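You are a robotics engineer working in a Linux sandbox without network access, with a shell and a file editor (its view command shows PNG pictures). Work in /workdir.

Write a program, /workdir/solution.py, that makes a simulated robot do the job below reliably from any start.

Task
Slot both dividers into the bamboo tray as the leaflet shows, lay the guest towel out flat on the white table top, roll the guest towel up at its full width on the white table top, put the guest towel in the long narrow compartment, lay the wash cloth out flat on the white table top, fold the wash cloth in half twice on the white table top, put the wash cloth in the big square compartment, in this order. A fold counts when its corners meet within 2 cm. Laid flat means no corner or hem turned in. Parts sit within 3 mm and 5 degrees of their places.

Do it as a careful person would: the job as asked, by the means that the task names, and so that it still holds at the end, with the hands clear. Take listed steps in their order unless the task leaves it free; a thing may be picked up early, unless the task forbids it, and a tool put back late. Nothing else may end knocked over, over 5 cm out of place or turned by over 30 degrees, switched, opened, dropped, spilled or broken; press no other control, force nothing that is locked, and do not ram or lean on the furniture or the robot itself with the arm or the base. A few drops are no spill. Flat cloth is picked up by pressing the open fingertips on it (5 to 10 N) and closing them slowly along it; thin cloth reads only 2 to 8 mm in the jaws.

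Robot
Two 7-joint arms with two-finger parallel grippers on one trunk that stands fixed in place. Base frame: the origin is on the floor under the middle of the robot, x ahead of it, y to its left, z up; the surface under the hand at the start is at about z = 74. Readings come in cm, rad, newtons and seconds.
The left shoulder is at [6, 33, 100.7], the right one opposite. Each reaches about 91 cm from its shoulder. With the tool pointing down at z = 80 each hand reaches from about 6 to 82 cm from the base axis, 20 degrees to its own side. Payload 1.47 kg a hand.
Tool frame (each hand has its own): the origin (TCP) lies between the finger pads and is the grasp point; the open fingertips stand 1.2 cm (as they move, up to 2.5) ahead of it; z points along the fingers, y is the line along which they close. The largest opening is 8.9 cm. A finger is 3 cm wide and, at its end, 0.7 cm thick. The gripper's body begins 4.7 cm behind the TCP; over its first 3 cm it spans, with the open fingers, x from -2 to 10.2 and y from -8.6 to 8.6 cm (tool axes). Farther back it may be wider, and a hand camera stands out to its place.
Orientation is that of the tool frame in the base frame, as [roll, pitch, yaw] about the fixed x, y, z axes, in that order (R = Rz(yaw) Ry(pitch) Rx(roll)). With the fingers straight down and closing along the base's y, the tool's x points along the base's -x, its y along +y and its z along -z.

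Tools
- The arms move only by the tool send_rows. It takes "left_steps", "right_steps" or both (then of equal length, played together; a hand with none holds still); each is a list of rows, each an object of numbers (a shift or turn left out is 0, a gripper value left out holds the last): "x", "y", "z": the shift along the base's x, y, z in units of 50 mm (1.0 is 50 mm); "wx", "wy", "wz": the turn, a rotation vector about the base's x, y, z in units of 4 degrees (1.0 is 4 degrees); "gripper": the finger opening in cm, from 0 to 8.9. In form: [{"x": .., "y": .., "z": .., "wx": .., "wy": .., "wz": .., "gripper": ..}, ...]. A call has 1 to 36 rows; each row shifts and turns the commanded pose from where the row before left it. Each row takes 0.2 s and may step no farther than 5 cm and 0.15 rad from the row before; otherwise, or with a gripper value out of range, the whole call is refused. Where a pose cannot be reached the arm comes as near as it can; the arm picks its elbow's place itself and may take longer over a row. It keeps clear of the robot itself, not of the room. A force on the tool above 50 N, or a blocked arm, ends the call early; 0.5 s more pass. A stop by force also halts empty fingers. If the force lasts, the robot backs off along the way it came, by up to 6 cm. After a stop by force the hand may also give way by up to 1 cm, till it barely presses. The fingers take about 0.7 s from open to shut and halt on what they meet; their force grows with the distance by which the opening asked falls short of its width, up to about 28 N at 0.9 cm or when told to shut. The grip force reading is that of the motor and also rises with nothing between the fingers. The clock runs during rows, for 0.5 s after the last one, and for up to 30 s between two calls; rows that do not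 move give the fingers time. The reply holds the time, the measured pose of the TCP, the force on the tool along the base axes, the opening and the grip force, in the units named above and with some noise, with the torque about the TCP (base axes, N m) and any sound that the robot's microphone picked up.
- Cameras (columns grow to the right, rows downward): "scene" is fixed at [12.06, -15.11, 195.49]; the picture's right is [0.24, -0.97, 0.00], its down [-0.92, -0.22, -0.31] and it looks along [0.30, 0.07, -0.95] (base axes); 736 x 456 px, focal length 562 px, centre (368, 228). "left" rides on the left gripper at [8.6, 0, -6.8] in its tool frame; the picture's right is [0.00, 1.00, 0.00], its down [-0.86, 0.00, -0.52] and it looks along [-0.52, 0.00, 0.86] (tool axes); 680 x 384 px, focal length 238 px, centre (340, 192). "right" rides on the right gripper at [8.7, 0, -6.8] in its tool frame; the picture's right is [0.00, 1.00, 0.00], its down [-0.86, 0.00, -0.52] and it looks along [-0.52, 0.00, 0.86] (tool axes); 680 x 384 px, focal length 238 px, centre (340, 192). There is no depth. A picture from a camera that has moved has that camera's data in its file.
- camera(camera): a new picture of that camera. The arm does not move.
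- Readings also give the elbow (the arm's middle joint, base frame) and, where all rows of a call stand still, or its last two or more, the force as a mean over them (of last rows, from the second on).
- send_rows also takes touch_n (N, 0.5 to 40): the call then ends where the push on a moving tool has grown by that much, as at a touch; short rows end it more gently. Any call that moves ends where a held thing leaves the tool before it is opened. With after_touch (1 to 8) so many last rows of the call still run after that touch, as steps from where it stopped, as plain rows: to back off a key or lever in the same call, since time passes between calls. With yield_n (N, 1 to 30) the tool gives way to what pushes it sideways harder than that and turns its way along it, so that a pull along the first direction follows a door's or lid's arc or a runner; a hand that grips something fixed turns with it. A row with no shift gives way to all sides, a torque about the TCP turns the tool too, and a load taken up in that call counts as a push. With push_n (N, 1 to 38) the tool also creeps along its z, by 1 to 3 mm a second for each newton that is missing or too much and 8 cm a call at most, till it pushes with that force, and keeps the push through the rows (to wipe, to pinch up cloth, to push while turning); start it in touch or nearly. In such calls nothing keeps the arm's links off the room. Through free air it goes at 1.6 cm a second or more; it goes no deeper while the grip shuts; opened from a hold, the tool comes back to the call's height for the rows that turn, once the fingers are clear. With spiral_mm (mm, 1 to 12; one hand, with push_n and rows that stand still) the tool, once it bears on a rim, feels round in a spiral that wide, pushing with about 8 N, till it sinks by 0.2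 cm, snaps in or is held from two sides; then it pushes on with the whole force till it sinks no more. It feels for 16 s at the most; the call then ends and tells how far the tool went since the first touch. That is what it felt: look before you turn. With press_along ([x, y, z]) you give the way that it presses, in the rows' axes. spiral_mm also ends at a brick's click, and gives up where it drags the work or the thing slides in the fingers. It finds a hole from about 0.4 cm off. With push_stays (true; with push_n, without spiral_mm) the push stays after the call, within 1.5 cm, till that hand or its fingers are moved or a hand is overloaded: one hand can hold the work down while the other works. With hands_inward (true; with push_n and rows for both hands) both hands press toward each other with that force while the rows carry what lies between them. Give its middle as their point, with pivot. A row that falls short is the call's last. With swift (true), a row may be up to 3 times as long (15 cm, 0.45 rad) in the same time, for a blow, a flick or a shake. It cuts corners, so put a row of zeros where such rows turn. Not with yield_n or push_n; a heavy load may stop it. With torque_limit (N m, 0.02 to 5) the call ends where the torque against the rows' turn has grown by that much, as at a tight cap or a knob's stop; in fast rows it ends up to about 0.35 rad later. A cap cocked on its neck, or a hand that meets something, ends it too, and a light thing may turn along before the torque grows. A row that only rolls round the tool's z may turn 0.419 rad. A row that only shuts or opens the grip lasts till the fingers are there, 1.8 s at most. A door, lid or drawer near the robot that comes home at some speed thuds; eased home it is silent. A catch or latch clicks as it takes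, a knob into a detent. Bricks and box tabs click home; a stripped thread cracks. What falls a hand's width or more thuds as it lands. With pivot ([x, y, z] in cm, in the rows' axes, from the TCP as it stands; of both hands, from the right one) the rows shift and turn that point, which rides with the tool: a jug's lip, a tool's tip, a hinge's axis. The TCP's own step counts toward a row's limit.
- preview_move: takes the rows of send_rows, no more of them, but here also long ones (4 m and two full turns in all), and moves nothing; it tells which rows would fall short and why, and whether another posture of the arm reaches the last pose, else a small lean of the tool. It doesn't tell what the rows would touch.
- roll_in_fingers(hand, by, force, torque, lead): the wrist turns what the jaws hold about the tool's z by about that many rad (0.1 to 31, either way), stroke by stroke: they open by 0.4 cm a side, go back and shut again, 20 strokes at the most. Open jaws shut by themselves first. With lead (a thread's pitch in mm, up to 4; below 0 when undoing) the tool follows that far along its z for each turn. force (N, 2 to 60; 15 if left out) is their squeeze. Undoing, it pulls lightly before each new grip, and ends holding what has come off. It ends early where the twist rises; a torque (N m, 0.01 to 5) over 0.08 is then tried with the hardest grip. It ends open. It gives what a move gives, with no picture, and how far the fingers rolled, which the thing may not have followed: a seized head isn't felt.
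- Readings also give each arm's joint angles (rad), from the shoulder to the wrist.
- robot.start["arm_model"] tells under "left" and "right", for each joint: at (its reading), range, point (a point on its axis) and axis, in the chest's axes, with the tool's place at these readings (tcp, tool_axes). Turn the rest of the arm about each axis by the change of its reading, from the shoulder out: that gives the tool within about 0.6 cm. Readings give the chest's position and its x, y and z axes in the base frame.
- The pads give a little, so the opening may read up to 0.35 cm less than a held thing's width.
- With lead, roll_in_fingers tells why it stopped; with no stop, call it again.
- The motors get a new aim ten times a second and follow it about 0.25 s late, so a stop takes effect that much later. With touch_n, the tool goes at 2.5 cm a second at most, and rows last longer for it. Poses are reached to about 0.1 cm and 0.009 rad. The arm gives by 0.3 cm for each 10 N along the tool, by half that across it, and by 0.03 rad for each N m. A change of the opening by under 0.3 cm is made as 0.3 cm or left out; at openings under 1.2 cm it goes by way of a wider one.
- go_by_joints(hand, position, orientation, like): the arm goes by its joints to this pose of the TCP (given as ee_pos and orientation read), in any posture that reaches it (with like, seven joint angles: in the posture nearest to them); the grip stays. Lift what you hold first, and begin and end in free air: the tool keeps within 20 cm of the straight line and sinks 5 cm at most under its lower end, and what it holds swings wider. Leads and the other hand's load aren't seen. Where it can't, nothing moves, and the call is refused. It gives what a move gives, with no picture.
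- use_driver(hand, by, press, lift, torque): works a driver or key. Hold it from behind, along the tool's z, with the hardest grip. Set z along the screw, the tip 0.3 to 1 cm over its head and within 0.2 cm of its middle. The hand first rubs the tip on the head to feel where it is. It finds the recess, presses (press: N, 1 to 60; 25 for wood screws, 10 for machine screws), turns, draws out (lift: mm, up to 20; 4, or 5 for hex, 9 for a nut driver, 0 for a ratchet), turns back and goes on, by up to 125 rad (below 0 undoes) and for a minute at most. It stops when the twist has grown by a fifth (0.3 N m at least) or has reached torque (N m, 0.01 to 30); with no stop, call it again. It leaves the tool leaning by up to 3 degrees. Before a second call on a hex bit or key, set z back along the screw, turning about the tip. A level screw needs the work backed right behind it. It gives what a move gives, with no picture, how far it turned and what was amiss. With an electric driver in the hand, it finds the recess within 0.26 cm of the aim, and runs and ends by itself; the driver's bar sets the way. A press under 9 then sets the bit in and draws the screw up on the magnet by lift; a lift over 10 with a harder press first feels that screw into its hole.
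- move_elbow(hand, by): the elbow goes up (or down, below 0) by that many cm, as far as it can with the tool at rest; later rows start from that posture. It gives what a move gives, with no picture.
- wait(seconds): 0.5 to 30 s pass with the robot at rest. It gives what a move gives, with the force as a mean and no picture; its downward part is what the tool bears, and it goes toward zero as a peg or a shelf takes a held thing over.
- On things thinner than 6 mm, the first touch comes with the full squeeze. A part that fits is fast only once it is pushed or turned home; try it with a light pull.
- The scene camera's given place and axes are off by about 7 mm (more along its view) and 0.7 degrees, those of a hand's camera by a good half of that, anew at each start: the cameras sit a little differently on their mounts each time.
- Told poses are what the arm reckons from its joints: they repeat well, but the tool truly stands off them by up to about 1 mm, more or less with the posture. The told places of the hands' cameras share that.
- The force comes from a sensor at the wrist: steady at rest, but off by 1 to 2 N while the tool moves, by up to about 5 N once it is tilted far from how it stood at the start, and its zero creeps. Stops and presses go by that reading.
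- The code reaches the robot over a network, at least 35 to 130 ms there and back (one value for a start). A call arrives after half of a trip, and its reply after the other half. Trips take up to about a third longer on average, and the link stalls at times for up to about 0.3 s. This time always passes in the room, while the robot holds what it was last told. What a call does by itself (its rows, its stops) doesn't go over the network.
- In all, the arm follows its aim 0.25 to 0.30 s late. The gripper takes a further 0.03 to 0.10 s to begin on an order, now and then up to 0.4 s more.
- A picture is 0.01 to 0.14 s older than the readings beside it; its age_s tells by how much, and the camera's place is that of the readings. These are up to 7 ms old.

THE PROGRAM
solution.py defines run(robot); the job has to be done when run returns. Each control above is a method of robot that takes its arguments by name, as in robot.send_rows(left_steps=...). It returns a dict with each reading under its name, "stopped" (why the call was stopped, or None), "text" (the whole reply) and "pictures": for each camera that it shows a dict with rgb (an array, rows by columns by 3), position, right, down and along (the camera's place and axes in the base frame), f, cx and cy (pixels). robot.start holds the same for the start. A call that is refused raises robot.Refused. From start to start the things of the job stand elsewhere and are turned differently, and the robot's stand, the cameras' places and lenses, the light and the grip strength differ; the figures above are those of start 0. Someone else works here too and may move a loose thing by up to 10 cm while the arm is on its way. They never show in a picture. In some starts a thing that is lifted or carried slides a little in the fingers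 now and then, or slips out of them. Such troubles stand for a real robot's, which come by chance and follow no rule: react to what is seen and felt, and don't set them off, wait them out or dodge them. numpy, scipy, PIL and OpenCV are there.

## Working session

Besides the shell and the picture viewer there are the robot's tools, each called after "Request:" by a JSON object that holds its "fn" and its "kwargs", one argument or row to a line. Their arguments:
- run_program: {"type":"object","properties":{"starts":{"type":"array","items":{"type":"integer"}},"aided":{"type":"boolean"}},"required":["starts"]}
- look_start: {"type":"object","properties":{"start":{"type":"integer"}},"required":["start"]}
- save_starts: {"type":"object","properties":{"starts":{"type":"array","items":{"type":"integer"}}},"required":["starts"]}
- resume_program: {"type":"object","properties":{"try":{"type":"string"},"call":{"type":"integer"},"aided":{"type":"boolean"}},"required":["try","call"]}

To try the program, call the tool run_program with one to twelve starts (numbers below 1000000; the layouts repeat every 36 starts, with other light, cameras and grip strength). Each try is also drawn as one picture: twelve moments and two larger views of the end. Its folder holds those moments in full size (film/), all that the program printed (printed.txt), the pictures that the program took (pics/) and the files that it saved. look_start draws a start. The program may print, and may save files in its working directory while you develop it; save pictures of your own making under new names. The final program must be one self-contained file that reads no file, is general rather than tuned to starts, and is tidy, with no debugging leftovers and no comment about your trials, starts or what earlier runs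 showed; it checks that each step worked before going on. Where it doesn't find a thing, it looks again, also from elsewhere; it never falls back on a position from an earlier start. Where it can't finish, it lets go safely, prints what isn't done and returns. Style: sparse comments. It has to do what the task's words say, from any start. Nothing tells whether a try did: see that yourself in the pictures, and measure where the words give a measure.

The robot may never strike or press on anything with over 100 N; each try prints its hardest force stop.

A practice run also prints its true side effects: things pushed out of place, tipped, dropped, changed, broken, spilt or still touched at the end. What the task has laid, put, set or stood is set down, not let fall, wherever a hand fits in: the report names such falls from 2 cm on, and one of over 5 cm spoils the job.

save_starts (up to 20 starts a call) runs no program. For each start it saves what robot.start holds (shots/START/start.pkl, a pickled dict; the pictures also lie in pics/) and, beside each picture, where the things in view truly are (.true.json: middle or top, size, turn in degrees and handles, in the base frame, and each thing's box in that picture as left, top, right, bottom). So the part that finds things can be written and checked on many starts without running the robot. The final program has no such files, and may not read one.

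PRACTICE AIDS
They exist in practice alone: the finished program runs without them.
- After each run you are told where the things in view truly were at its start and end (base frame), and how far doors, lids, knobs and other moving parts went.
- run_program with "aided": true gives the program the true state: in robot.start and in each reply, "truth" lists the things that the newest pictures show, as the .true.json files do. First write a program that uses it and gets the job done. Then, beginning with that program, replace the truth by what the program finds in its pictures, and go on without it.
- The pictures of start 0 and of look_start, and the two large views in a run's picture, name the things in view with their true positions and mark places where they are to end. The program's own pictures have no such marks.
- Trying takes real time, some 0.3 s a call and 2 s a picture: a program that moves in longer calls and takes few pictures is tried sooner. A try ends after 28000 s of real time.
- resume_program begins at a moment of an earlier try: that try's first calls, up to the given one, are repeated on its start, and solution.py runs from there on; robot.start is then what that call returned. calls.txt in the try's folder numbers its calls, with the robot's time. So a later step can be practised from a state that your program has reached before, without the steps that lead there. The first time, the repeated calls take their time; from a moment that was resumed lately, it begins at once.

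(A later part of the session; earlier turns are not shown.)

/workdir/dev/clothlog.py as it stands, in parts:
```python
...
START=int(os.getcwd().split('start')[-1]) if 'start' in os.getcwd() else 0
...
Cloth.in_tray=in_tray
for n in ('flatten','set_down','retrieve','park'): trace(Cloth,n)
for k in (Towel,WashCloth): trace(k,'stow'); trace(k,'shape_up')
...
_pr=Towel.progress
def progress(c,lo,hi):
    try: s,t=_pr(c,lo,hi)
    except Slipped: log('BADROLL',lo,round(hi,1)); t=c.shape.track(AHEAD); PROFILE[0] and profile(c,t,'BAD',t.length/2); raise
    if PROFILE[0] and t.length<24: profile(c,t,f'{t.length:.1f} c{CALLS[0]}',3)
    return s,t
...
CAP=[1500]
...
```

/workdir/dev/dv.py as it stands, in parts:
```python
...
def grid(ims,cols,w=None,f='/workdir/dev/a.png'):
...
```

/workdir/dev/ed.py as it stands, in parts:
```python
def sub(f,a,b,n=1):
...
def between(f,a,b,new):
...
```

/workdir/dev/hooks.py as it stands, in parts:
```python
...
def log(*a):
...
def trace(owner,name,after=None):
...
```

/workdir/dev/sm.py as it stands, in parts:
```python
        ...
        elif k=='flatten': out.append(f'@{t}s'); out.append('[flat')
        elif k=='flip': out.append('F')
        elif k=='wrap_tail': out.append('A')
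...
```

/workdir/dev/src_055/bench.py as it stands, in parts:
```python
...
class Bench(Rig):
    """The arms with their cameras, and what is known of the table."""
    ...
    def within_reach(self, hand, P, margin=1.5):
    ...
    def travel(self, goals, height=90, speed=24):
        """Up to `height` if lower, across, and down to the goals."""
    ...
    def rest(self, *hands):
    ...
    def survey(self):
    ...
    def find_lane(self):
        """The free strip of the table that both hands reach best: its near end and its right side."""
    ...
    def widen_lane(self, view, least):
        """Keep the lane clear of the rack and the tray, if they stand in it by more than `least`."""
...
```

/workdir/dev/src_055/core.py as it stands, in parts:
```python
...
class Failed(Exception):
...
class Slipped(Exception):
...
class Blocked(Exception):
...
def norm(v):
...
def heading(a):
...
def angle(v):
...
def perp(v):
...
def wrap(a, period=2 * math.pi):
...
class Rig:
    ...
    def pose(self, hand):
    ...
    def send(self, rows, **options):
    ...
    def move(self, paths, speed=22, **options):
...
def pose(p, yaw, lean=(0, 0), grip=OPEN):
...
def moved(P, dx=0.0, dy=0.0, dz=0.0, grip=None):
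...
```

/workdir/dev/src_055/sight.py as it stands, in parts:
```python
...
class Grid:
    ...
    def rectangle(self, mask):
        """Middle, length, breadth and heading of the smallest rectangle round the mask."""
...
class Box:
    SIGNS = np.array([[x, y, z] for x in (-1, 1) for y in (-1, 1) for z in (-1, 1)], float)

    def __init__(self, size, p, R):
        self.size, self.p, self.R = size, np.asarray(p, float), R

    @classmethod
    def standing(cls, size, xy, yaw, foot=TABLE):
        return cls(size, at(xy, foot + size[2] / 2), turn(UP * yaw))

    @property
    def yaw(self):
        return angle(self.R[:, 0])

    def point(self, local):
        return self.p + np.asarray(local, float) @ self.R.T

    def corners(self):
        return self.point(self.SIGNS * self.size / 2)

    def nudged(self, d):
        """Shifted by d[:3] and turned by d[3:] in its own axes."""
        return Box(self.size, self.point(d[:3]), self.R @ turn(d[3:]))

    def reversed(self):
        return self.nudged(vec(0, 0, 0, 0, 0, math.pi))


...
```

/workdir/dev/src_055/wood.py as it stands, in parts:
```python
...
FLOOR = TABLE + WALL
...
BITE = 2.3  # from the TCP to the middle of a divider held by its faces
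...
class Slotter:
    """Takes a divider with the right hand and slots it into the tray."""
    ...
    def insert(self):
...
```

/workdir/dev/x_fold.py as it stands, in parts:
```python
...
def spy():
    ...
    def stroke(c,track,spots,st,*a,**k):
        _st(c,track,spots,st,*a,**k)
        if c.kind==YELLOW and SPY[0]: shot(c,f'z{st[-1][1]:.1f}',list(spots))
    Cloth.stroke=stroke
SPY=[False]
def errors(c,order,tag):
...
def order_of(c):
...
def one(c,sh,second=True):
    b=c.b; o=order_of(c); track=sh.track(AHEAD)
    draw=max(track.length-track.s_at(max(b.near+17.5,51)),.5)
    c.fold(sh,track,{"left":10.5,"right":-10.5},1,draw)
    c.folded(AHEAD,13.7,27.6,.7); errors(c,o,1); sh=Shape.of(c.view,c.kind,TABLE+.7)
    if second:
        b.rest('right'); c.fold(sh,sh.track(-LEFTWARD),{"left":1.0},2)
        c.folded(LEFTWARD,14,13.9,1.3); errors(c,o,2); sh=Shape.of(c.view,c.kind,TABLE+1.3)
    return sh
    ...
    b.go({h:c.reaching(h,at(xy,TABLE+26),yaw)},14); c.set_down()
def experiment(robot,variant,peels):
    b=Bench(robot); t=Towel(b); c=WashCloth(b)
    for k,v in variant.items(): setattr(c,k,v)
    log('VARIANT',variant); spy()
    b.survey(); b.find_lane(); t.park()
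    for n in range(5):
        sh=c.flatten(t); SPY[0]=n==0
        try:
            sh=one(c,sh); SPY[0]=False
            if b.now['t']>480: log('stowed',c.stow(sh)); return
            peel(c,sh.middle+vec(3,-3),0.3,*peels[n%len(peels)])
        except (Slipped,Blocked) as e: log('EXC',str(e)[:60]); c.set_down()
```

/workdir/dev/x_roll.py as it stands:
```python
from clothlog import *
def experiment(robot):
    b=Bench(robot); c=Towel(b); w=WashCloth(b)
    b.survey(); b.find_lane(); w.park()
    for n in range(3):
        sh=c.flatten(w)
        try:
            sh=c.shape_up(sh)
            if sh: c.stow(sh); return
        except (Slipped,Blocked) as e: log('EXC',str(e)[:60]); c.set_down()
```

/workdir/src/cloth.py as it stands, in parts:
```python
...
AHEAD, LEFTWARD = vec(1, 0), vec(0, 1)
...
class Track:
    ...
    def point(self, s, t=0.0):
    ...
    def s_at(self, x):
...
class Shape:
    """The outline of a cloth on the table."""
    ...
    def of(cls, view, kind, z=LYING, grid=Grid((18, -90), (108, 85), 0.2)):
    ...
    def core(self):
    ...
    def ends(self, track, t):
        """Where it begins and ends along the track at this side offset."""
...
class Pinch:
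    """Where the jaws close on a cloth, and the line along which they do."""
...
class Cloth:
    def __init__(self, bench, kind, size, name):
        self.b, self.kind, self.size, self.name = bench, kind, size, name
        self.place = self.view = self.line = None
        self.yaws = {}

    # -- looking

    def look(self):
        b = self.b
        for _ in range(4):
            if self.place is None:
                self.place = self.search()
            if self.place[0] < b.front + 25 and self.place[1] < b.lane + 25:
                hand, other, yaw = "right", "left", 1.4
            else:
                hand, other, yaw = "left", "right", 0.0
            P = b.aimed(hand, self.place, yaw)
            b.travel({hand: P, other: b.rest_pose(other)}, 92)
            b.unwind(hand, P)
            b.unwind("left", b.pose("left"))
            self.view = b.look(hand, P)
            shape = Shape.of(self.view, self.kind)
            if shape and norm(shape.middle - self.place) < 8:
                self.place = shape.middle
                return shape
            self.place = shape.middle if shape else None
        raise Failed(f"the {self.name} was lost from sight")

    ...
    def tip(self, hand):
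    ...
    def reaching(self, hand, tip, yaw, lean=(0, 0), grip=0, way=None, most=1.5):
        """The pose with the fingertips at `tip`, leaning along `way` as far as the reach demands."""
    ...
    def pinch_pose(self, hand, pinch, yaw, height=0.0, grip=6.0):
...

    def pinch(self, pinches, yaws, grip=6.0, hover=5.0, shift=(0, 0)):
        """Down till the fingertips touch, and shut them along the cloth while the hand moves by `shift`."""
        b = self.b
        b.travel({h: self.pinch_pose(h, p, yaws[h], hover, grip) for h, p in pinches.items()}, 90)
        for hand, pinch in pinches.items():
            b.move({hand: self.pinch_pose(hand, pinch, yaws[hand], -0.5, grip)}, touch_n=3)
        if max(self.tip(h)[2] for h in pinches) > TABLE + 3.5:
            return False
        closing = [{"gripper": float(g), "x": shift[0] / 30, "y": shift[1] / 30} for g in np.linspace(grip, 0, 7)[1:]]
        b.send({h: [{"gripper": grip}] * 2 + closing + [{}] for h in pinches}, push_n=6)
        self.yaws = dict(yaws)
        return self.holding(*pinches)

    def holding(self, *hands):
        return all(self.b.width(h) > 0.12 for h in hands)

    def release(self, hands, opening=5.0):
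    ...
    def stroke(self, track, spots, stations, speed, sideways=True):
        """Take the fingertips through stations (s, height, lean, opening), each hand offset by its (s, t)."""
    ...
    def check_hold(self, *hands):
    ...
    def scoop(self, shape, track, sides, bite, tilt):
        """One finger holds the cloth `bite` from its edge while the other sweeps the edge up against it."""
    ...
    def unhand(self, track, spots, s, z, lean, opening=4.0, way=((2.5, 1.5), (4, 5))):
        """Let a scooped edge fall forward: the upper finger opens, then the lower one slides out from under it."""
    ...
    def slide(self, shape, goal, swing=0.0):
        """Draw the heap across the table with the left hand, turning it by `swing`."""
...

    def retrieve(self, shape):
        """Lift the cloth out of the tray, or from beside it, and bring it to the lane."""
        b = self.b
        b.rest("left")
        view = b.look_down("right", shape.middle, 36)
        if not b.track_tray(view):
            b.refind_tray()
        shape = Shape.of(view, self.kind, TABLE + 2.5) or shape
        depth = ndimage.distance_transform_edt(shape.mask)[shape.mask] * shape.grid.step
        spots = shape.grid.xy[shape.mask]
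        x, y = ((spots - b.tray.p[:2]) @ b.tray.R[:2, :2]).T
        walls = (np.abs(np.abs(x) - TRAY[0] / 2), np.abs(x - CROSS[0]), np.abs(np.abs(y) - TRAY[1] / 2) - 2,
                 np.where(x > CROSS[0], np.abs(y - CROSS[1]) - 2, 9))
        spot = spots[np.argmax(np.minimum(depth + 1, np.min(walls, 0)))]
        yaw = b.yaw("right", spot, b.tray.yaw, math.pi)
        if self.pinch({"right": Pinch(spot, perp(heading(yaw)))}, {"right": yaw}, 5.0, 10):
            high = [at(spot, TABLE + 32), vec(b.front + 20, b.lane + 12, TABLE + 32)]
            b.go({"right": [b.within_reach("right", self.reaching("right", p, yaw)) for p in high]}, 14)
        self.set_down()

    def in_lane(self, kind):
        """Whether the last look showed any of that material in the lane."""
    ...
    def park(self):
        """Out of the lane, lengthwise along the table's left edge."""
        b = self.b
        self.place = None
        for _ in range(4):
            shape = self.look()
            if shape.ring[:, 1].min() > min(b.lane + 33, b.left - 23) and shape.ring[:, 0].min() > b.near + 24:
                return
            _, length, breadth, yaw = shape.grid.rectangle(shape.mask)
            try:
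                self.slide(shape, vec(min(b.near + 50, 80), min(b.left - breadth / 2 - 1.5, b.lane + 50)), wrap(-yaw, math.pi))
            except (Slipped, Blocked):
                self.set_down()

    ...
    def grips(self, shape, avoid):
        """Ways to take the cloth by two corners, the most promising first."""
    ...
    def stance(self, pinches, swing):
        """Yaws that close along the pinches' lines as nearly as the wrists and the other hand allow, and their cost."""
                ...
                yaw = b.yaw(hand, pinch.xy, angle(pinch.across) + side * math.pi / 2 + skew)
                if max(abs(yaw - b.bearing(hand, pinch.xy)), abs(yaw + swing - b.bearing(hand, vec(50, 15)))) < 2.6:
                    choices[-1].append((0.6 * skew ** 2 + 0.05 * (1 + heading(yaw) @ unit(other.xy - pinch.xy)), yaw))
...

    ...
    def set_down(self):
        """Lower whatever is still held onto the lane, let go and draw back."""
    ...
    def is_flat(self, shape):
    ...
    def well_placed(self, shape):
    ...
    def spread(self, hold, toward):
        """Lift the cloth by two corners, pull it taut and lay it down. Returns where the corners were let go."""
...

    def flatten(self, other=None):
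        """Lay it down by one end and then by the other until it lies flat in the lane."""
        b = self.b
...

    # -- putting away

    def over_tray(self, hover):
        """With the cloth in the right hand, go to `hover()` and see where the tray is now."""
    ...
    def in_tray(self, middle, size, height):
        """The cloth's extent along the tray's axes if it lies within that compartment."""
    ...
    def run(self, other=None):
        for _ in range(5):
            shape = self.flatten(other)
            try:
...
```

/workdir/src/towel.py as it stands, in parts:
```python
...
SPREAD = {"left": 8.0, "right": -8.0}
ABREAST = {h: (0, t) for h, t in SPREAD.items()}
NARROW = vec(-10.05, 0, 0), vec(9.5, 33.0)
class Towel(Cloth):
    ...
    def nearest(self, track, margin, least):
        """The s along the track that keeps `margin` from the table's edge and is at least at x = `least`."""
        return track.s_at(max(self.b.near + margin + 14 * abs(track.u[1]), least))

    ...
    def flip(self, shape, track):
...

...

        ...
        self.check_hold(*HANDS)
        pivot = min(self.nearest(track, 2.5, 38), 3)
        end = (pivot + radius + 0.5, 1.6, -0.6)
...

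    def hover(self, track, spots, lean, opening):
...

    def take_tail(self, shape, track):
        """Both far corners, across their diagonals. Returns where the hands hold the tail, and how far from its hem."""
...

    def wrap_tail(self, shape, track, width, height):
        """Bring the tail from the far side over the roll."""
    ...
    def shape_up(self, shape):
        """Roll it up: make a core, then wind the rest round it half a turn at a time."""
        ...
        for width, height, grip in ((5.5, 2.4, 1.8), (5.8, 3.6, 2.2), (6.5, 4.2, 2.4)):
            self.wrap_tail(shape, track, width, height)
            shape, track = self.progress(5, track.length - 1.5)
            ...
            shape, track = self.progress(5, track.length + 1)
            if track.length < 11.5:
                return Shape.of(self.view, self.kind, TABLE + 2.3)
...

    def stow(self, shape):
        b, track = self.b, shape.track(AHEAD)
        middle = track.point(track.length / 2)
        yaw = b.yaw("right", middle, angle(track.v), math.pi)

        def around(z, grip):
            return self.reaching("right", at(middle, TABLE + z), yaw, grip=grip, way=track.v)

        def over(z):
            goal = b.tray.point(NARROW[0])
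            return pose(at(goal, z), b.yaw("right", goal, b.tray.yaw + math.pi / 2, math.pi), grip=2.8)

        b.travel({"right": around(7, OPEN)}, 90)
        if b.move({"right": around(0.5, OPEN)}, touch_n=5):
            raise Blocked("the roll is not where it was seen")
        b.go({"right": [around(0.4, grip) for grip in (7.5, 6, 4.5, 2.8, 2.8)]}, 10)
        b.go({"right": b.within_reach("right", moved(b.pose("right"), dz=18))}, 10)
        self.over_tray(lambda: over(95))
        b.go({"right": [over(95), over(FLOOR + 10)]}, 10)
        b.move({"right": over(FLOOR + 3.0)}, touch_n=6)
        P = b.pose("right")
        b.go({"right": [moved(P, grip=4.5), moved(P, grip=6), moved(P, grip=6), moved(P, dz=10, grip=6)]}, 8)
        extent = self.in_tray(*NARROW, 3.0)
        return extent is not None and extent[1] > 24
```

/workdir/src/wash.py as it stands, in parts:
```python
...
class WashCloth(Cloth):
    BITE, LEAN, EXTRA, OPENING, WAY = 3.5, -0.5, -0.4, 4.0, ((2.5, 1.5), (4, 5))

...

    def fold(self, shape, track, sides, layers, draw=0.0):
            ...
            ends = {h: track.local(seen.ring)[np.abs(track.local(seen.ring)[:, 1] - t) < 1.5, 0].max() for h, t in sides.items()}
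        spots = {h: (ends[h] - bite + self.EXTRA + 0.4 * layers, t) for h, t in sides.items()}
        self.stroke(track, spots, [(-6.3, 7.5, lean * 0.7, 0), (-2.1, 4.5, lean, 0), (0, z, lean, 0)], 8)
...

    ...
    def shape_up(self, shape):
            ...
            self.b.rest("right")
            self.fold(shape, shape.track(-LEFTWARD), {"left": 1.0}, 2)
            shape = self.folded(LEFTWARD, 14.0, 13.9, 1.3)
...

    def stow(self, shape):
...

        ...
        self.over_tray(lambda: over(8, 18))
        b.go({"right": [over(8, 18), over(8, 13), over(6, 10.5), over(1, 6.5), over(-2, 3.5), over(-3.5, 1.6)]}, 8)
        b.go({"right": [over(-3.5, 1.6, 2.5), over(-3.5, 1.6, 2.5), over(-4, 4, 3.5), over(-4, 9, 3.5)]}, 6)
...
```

View /workdir/dev/a.png

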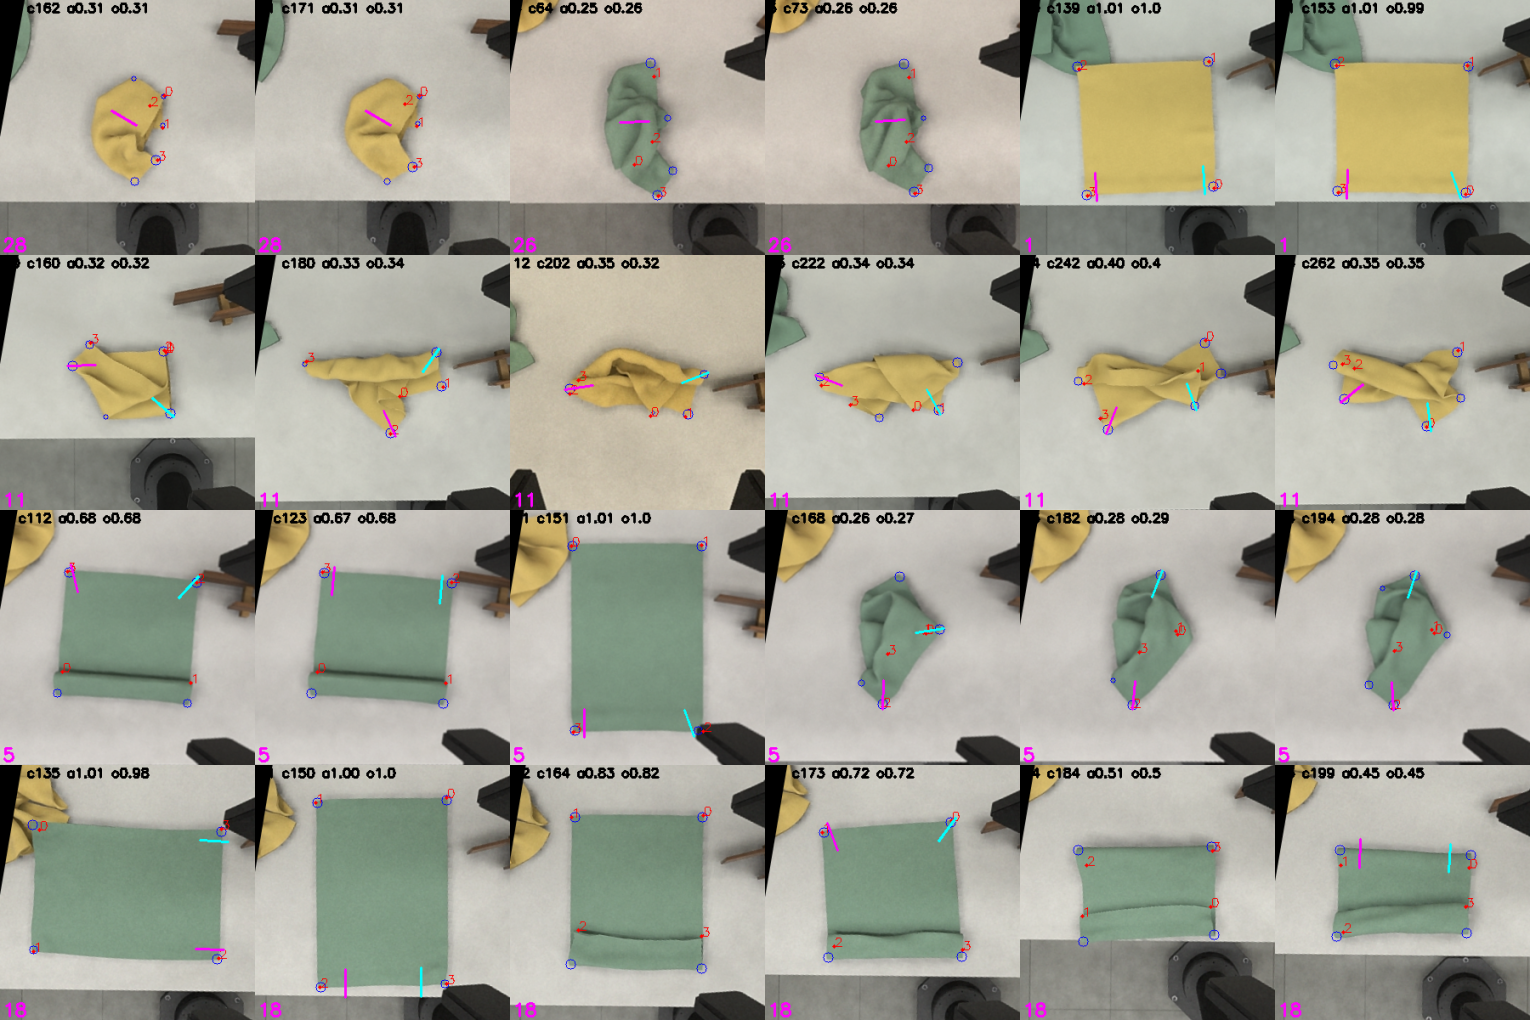

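```bash
cd /workdir; python3 - <<'E'
import sys; sys.path.insert(0,'dev')
from ed import *
# ---- cloth
sub('src/cloth.py','''        self.yaws = {}

''','''        self.yaws, self.twist = {}, 2.6

''')
between('src/cloth.py','    def pinch(self','    def holding','''    def pinch(self, pinches, yaws, grip=6.0, hover=5.0, shift=(0, 0), push=6):
        """Down till the fingertips touch, and shut them along the cloth while the hand moves by `shift`."""
        b = self.b
        above = {h: self.pinch_pose(h, p, yaws[h], hover, grip) for h, p in pinches.items()}
        b.travel(above, 90)
        if any(norm(b.pose(h)[:3] - P[:3]) > 1.5 for h, P in above.items()):
            self.twist = max(self.twist - 0.4, 1.8)
            return False
        for hand, pinch in pinches.items():
            b.move({hand: self.pinch_pose(hand, pinch, yaws[hand], -0.5, grip)}, touch_n=push / 2)
        if max(self.tip(h)[2] for h in pinches) > TABLE + hover - 1.5:
            return False
        closing = [{"gripper": float(g), "x": shift[0] / 30, "y": shift[1] / 30} for g in np.linspace(grip, 0, 7)[1:]]
        b.send({h: [{"gripper": grip}] * 2 + closing + [{}] for h in pinches}, push_n=push)
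        self.yaws = dict(yaws)
        return self.holding(*pinches)

''')
sub('src/cloth.py','vec(50, 15)))) < 2.6:','vec(50, 15)))) < self.twist:')
sub('src/cloth.py','''    def retrieve(self''','''    def shake_out(self, shape, layered):
        """Hang it from one hand, by its top layer or by a corner, and lay it out across the lane."""
        b = self.b
        b.rest("right")
        corner = max(shape.corners, key=lambda c: c.quality - 0.02 * norm(c.xy - self.home), default=None)
        if layered or not corner:
            pinch, grip, push = Pinch(shape.core(), perp(heading(shape.grid.rectangle(shape.mask)[3]))), 3.5, 3
        else:
            pinch, grip, push = Pinch(corner.xy + corner.inward * 2, corner.inward), 6.0, 6
        yaw = b.yaw("left", pinch.xy, angle(perp(pinch.across)), math.pi)
        if not self.pinch({"left": pinch}, {"left": yaw}, grip, 8, push=push):
            raise Slipped(self.name)
        height, end = 0.95 * norm(self.size), vec(b.front + 8, b.lane + 4)
        way = [at(pinch.xy, 8), at(self.home, height * 0.6), at(end + LEFTWARD * 0.85 * height, height),
               at(end + LEFTWARD * 0.5 * height, 0.5 * height), at(end + LEFTWARD * 5, 4), at(end, 1.5)]
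        b.go({"left": [self.reaching("left", p + UP * TABLE, yaw) for p in way]}, 14)
        self.release(["left"])
        self.place = end + LEFTWARD * 0.4 * height

    def retrieve(self''')
sub('src/cloth.py','''    # -- looking
''','''    @property
    def home(self):
        return vec(self.b.front + 13, self.b.lane + 16)

    # -- looking
''')
sub('src/cloth.py','''        b = self.b
        home = vec(b.front + 13, b.lane + 16)
        if not self.take''','''        home = self.home
        if not self.take''')
between('src/cloth.py','    def flatten(self','    # -- putting away','''    def flatten(self, other=None, layered=False):
        """Lay it down by one end and then by the other until it lies flat in the lane."""
        b = self.b
        toward, avoid, best, stale = False, [], 0, 0
        for _ in range(30):
            shape = self.look()
            b.widen_lane(self.view, 2.5)
            flat, share = self.is_flat(shape), shape.area / self.size.prod()
            if flat and self.well_placed(shape):
                return shape
            if other and self.in_lane(other.kind):
                other.park()
                shape = self.look()
            stale, best = (0, share) if share > best + 0.06 else (stale + 1, best)
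            holds, avoid = self.grips(shape, [] if flat else avoid), []
            awkward = not holds or holds[0].lean > 0.5
            try:
                if shape.middle[1] < b.lane - 4:
                    self.retrieve(shape)
                elif awkward and norm(shape.middle - self.home) > 6:
                    self.slide(shape, self.home)
                elif awkward or layered and share < 0.6 or stale > (2 if share < 0.6 else 6):
                    by_top, layered, best = layered or stale > 2 and share < 0.3, False, 0
                    self.shake_out(shape, by_top)
                else:
                    toward, layered = holds[0].hem and (flat or not toward), False
                    avoid = self.spread(holds[0], toward)
            except (Slipped, Blocked):
                self.set_down()
        raise Failed(f"the {self.name} does not lie flat")

''')
sub('src/cloth.py','''        for _ in range(5):
            shape = self.flatten(other)''','''        for attempt in range(6):
            shape = self.flatten(other, attempt > 0)''')
sub('src/cloth.py','''self.slide(shape, vec(min(b.near + 50, 80), min(b.left - breadth / 2 - 1.5, b.lane + 50)), wrap(-yaw, math.pi))''','''side = np.clip(b.lane + 33 + breadth, b.left - 1.5, b.left + 2.5) - breadth / 2
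                self.slide(shape, vec(min(b.near + 50, 80), min(side, b.lane + 50)), wrap(-yaw, math.pi))''')
# ---- towel
sub('src/towel.py','min(self.nearest(track, 2.5, 38), 3)','min(self.nearest(track, 2.5, np.clip(40 - self.b.lane / 2, 34, 38)), 3)')
between('src/towel.py','    def take_tail','    def progress','''    def wrap_tail(self, shape, width, height):
        """Bring the tail from the far side over the roll."""
        back, bite, r = shape.track(-AHEAD), 3.2, height / 2 + 0.3
        sides = {"left": -10.5, "right": 10.5}
        begin = self.scoop(shape, back, sides, bite, 0.08)
        far = back.length - width + r
        free, arc = far - begin + 0.4, []
        for a in np.linspace(0.35, math.pi, 9):
            s, z = vec(far, r) - vec(math.sin(a), math.cos(a)) * r + vec(-math.cos(a), 0.8 * math.sin(a)) * max(free - r * a, 0)
            arc.append(vec(s, z + 0.6, -0.3 * (a / math.pi) ** 2, 0))
        beyond = arc[-1][0] - back.length
        arc.append(vec(arc[-1][0] - np.clip(0.25 * (beyond - 3), 0, 1), max(arc[-1][1] - 0.6 * max(beyond - 3, 0), 1.6), -0.3, 0))
        shift = min(self.nearest(back, 4.5, 38) - arc[-1][0], 0)
        stations = [(begin, 1.2, 0, 0), (begin + shift, 1.2, 0, 0)] + [p + vec(shift, 0, 0, 0) for p in arc]
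        spots = {h: (0, t) for h, t in sides.items()}
        self.stroke(back, spots, stations, 10, sideways=False)
        self.check_hold(*HANDS)
        self.unhand(back, spots, *stations[-1][:3], 3.5)
        self.place = back.point(back.length + shift + max(beyond + bite, 0) / 2 - width / 2)

    def tuck_tail(self, track, width, grip, hanging):
        """Lift the roll and set it down on the tail, which then trails on the far side again."""
        raised = Shape.of(self.view, self.kind, TABLE + 1.8)
        spots = {h: (raised.ends(track, t)[1] - width / 2, t) for h, t in SPREAD.items()}
        middle = np.mean([s for s, _ in spots.values()])
        tail, opening, end = max(middle - width / 2, 0), min(width + 2, OPEN), self.nearest(track, 6.5, 42)
        lean, height = np.clip(0.2 * (4.0 - tail), -0.4, 0.3), max(tail, hanging) + 6
        self.hover(track, spots, 0, opening)
        self.stroke(track, spots, [(0, 0.8, 0, g) for g in (*np.linspace(opening, grip, 6), grip, grip)], 12)
        self.stroke(track, ABREAST, [(middle, 3, 0, grip), (end + height + 1, height, 0.3, grip), (end + 5, 2.2, 0.4, grip),
                                     (end + 1, 1.7, max(lean, 0), grip), (end, 1.4, lean, grip)], 10)
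        self.stroke(track, ABREAST, [(end, 1.4, lean, grip + 1.5), (end, 1.5, 0.7 * lean, width), (end, 1.5, 0.7 * lean, width),
                                     (end - 2.5 * lean, 8, 0, width)], 8)
        self.place = track.point(end + max(tail - 5, 0) / 2)

''')
sub('src/towel.py','''        return track.s_at(max(self.b.near + margin''','''        return track.s_at(max(self.b.near + margin''')
between('src/towel.py','            self.wrap_tail(shape, track','            if track.length < 11.5','''            hanging = track.length - 11
            self.wrap_tail(shape, width, height)
            shape, track = self.progress(5, track.length - 1.5)
            self.tuck_tail(track, width + 0.5, grip, hanging)
            shape, track = self.progress(5, track.length + 1.5)
''')
between('src/towel.py','    def stow(self',None,'''    def stow(self, shape):
        """Carry the roll by its middle and lower it slantwise, so that the tail's end is swept under it."""
        b, track = self.b, shape.track(AHEAD)
        middle = track.point(min(track.length / 2, 3.8))
        yaw = b.yaw("right", middle, angle(track.v), math.pi)

        def around(z, grip):
            return self.reaching("right", at(middle, TABLE + z), yaw, grip=grip, way=track.v)

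        def over(s, z, grip=2.8):
            goal = b.tray.point(NARROW[0])[:2]
            turned = b.yaw("right", goal, b.tray.yaw + math.pi / 2, math.pi)
            u = heading(angle(track.u) + turned - yaw)
            return self.reaching("right", at(goal + u * s, FLOOR + z), turned, grip=grip, way=perp(u))

        b.travel({"right": around(7, OPEN)}, 90)
        if b.move({"right": around(0.6, OPEN)}, touch_n=5):
            raise Blocked("the roll is not where it was seen")
        b.go({"right": [around(0.5, grip) for grip in (7.5, 6, 4.5, 2.8, 2.8)]}, 10)
        b.go({"right": b.within_reach("right", moved(b.pose("right"), dz=18))}, 10)
        self.over_tray(lambda: over(3, 18))
        b.go({"right": [over(3, 18), over(3, 7.5)]}, 10)
        b.move({"right": [over(1.8, 4.6), over(-0.8, 1.6), over(0, 0.8)]}, touch_n=8)
        P = b.pose("right")
        b.go({"right": [moved(P, grip=4.2), moved(P, grip=5.5), moved(P, grip=5.5), moved(P, dz=10, grip=5.5)]}, 8)
        extent = self.in_tray(*NARROW, 3.0)
        return extent is not None and extent[1] > 24
''')
# ---- wash
sub('src/wash.py','BITE, LEAN, EXTRA, OPENING, WAY = 3.5, -0.5, -0.4, 4.0, ((2.5, 1.5), (4, 5))','BITE, LEAN, EXTRA, OPENING, WAY, SIDE = 3.5, -0.4, (0, 0.9), 4.5, ((2.5, 1.5), (4, 5)), 3.0')
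sub('src/wash.py','self.EXTRA + 0.4 * layers','self.EXTRA[layers - 1]')
sub('src/wash.py','{"left": 1.0}','{"left": self.SIDE}')
between('src/wash.py','        b.go({"right": [over(8, 18), over(8, 13)','        extent =','''        b.go({"right": [over(8, 18), over(8, 13), over(6, 10.5), over(1, 6.5), over(-1.5, 3.8), over(-2.3, 2.0)]}, 8)
        b.go({"right": [over(-2.5, 2.0, 1.8), over(-3.6, 2.2, 3.4), over(-4.6, 2.6, 5), over(-4.6, 2.6, 5), over(-4.8, 9, 5)]}, 4)
''')
sub('dev/x_fold.py','{"left":1.0}','{"left":c.SIDE}')
between('dev/x_fold.py','def experiment',None,'''def wood(b):
    Slotter(b, LONG, "long divider").run(); Slotter(b, SHORT, "short divider").run()
def experiment(robot,variant,with_wood=False,stow_at=0):
    b=Bench(robot); t=Towel(b); c=WashCloth(b)
    for k,v in variant.items(): setattr(c,k,v)
    log('VARIANT',variant); spy()
    b.survey()
    if with_wood: wood(b)
    b.find_lane(); t.park()
    for n in range(5):
        sh=c.flatten(t,n>0); SPY[0]=n==0; o=order_of(c)
        try:
            sh=one(c,sh); SPY[0]=False
            if b.now['t']>stow_at: log('stowed',c.stow(sh)); errors(c,o,2)
        except (Slipped,Blocked) as e: log('EXC',str(e)[:60]); c.set_down()
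''')
sub('dev/x_fold.py','        if c.kind==YELLOW and SPY[0]:','        if c.kind==YELLOW and SPY[0] and len(spots)==1:')
between('dev/x_roll.py','def experiment',None,'''from x_fold import wood
def experiment(robot):
    b=Bench(robot); c=Towel(b); w=WashCloth(b)
    b.survey(); wood(b); b.find_lane(); w.park()
    for n in range(3):
        sh=c.flatten(w,n>0)
        try:
            sh=c.shape_up(sh)
            if sh and c.stow(sh): return
        except (Slipped,Blocked) as e: log('EXC',str(e)[:60]); c.set_down()
''')
sub('dev/clothlog.py',"for n in ('flatten','set_down','retrieve','park'): trace(Cloth,n)","for n in ('flatten','set_down','retrieve','park','slide'): trace(Cloth,n)\ntrace(Cloth,'shake_out',lambda c,s,l:f'layered={l} {c.widths}')")
sub('dev/sm.py',"        elif k=='flip'","        elif k=='slide': out.append('sl')\n        elif k=='shake_out': out.append('SHtop' if 'layered=True' in r else 'SH')\n        elif k=='flip'")
E
cat > solution.py <<'E'
import sys; sys.path[:0]=['/workdir/dev']
import clothlog
from clothlog import START,CAP,log,Failed
CAP[0]=700
V={28:(dict(SIDE=3.0),False,480),9:(dict(SIDE=4.2),False,480),19:(dict(SIDE=3.0,BITE=4.2),False,480),7:(dict(SIDE=4.2,LEAN=-.15),False,480),
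   13:(dict(SIDE=3.0),True,0),16:(dict(SIDE=4.2),True,0)}
def run(robot):
    try:
        if START in V:
            import x_fold; x_fold.experiment(robot,*V[START])
        else:
            import x_roll; x_roll.experiment(robot)
    except Failed as e: log('FAILED',e)
E
python3 -c "
import sys; sys.path[:0]=['src']
import main"
```

```text
(no output)
```

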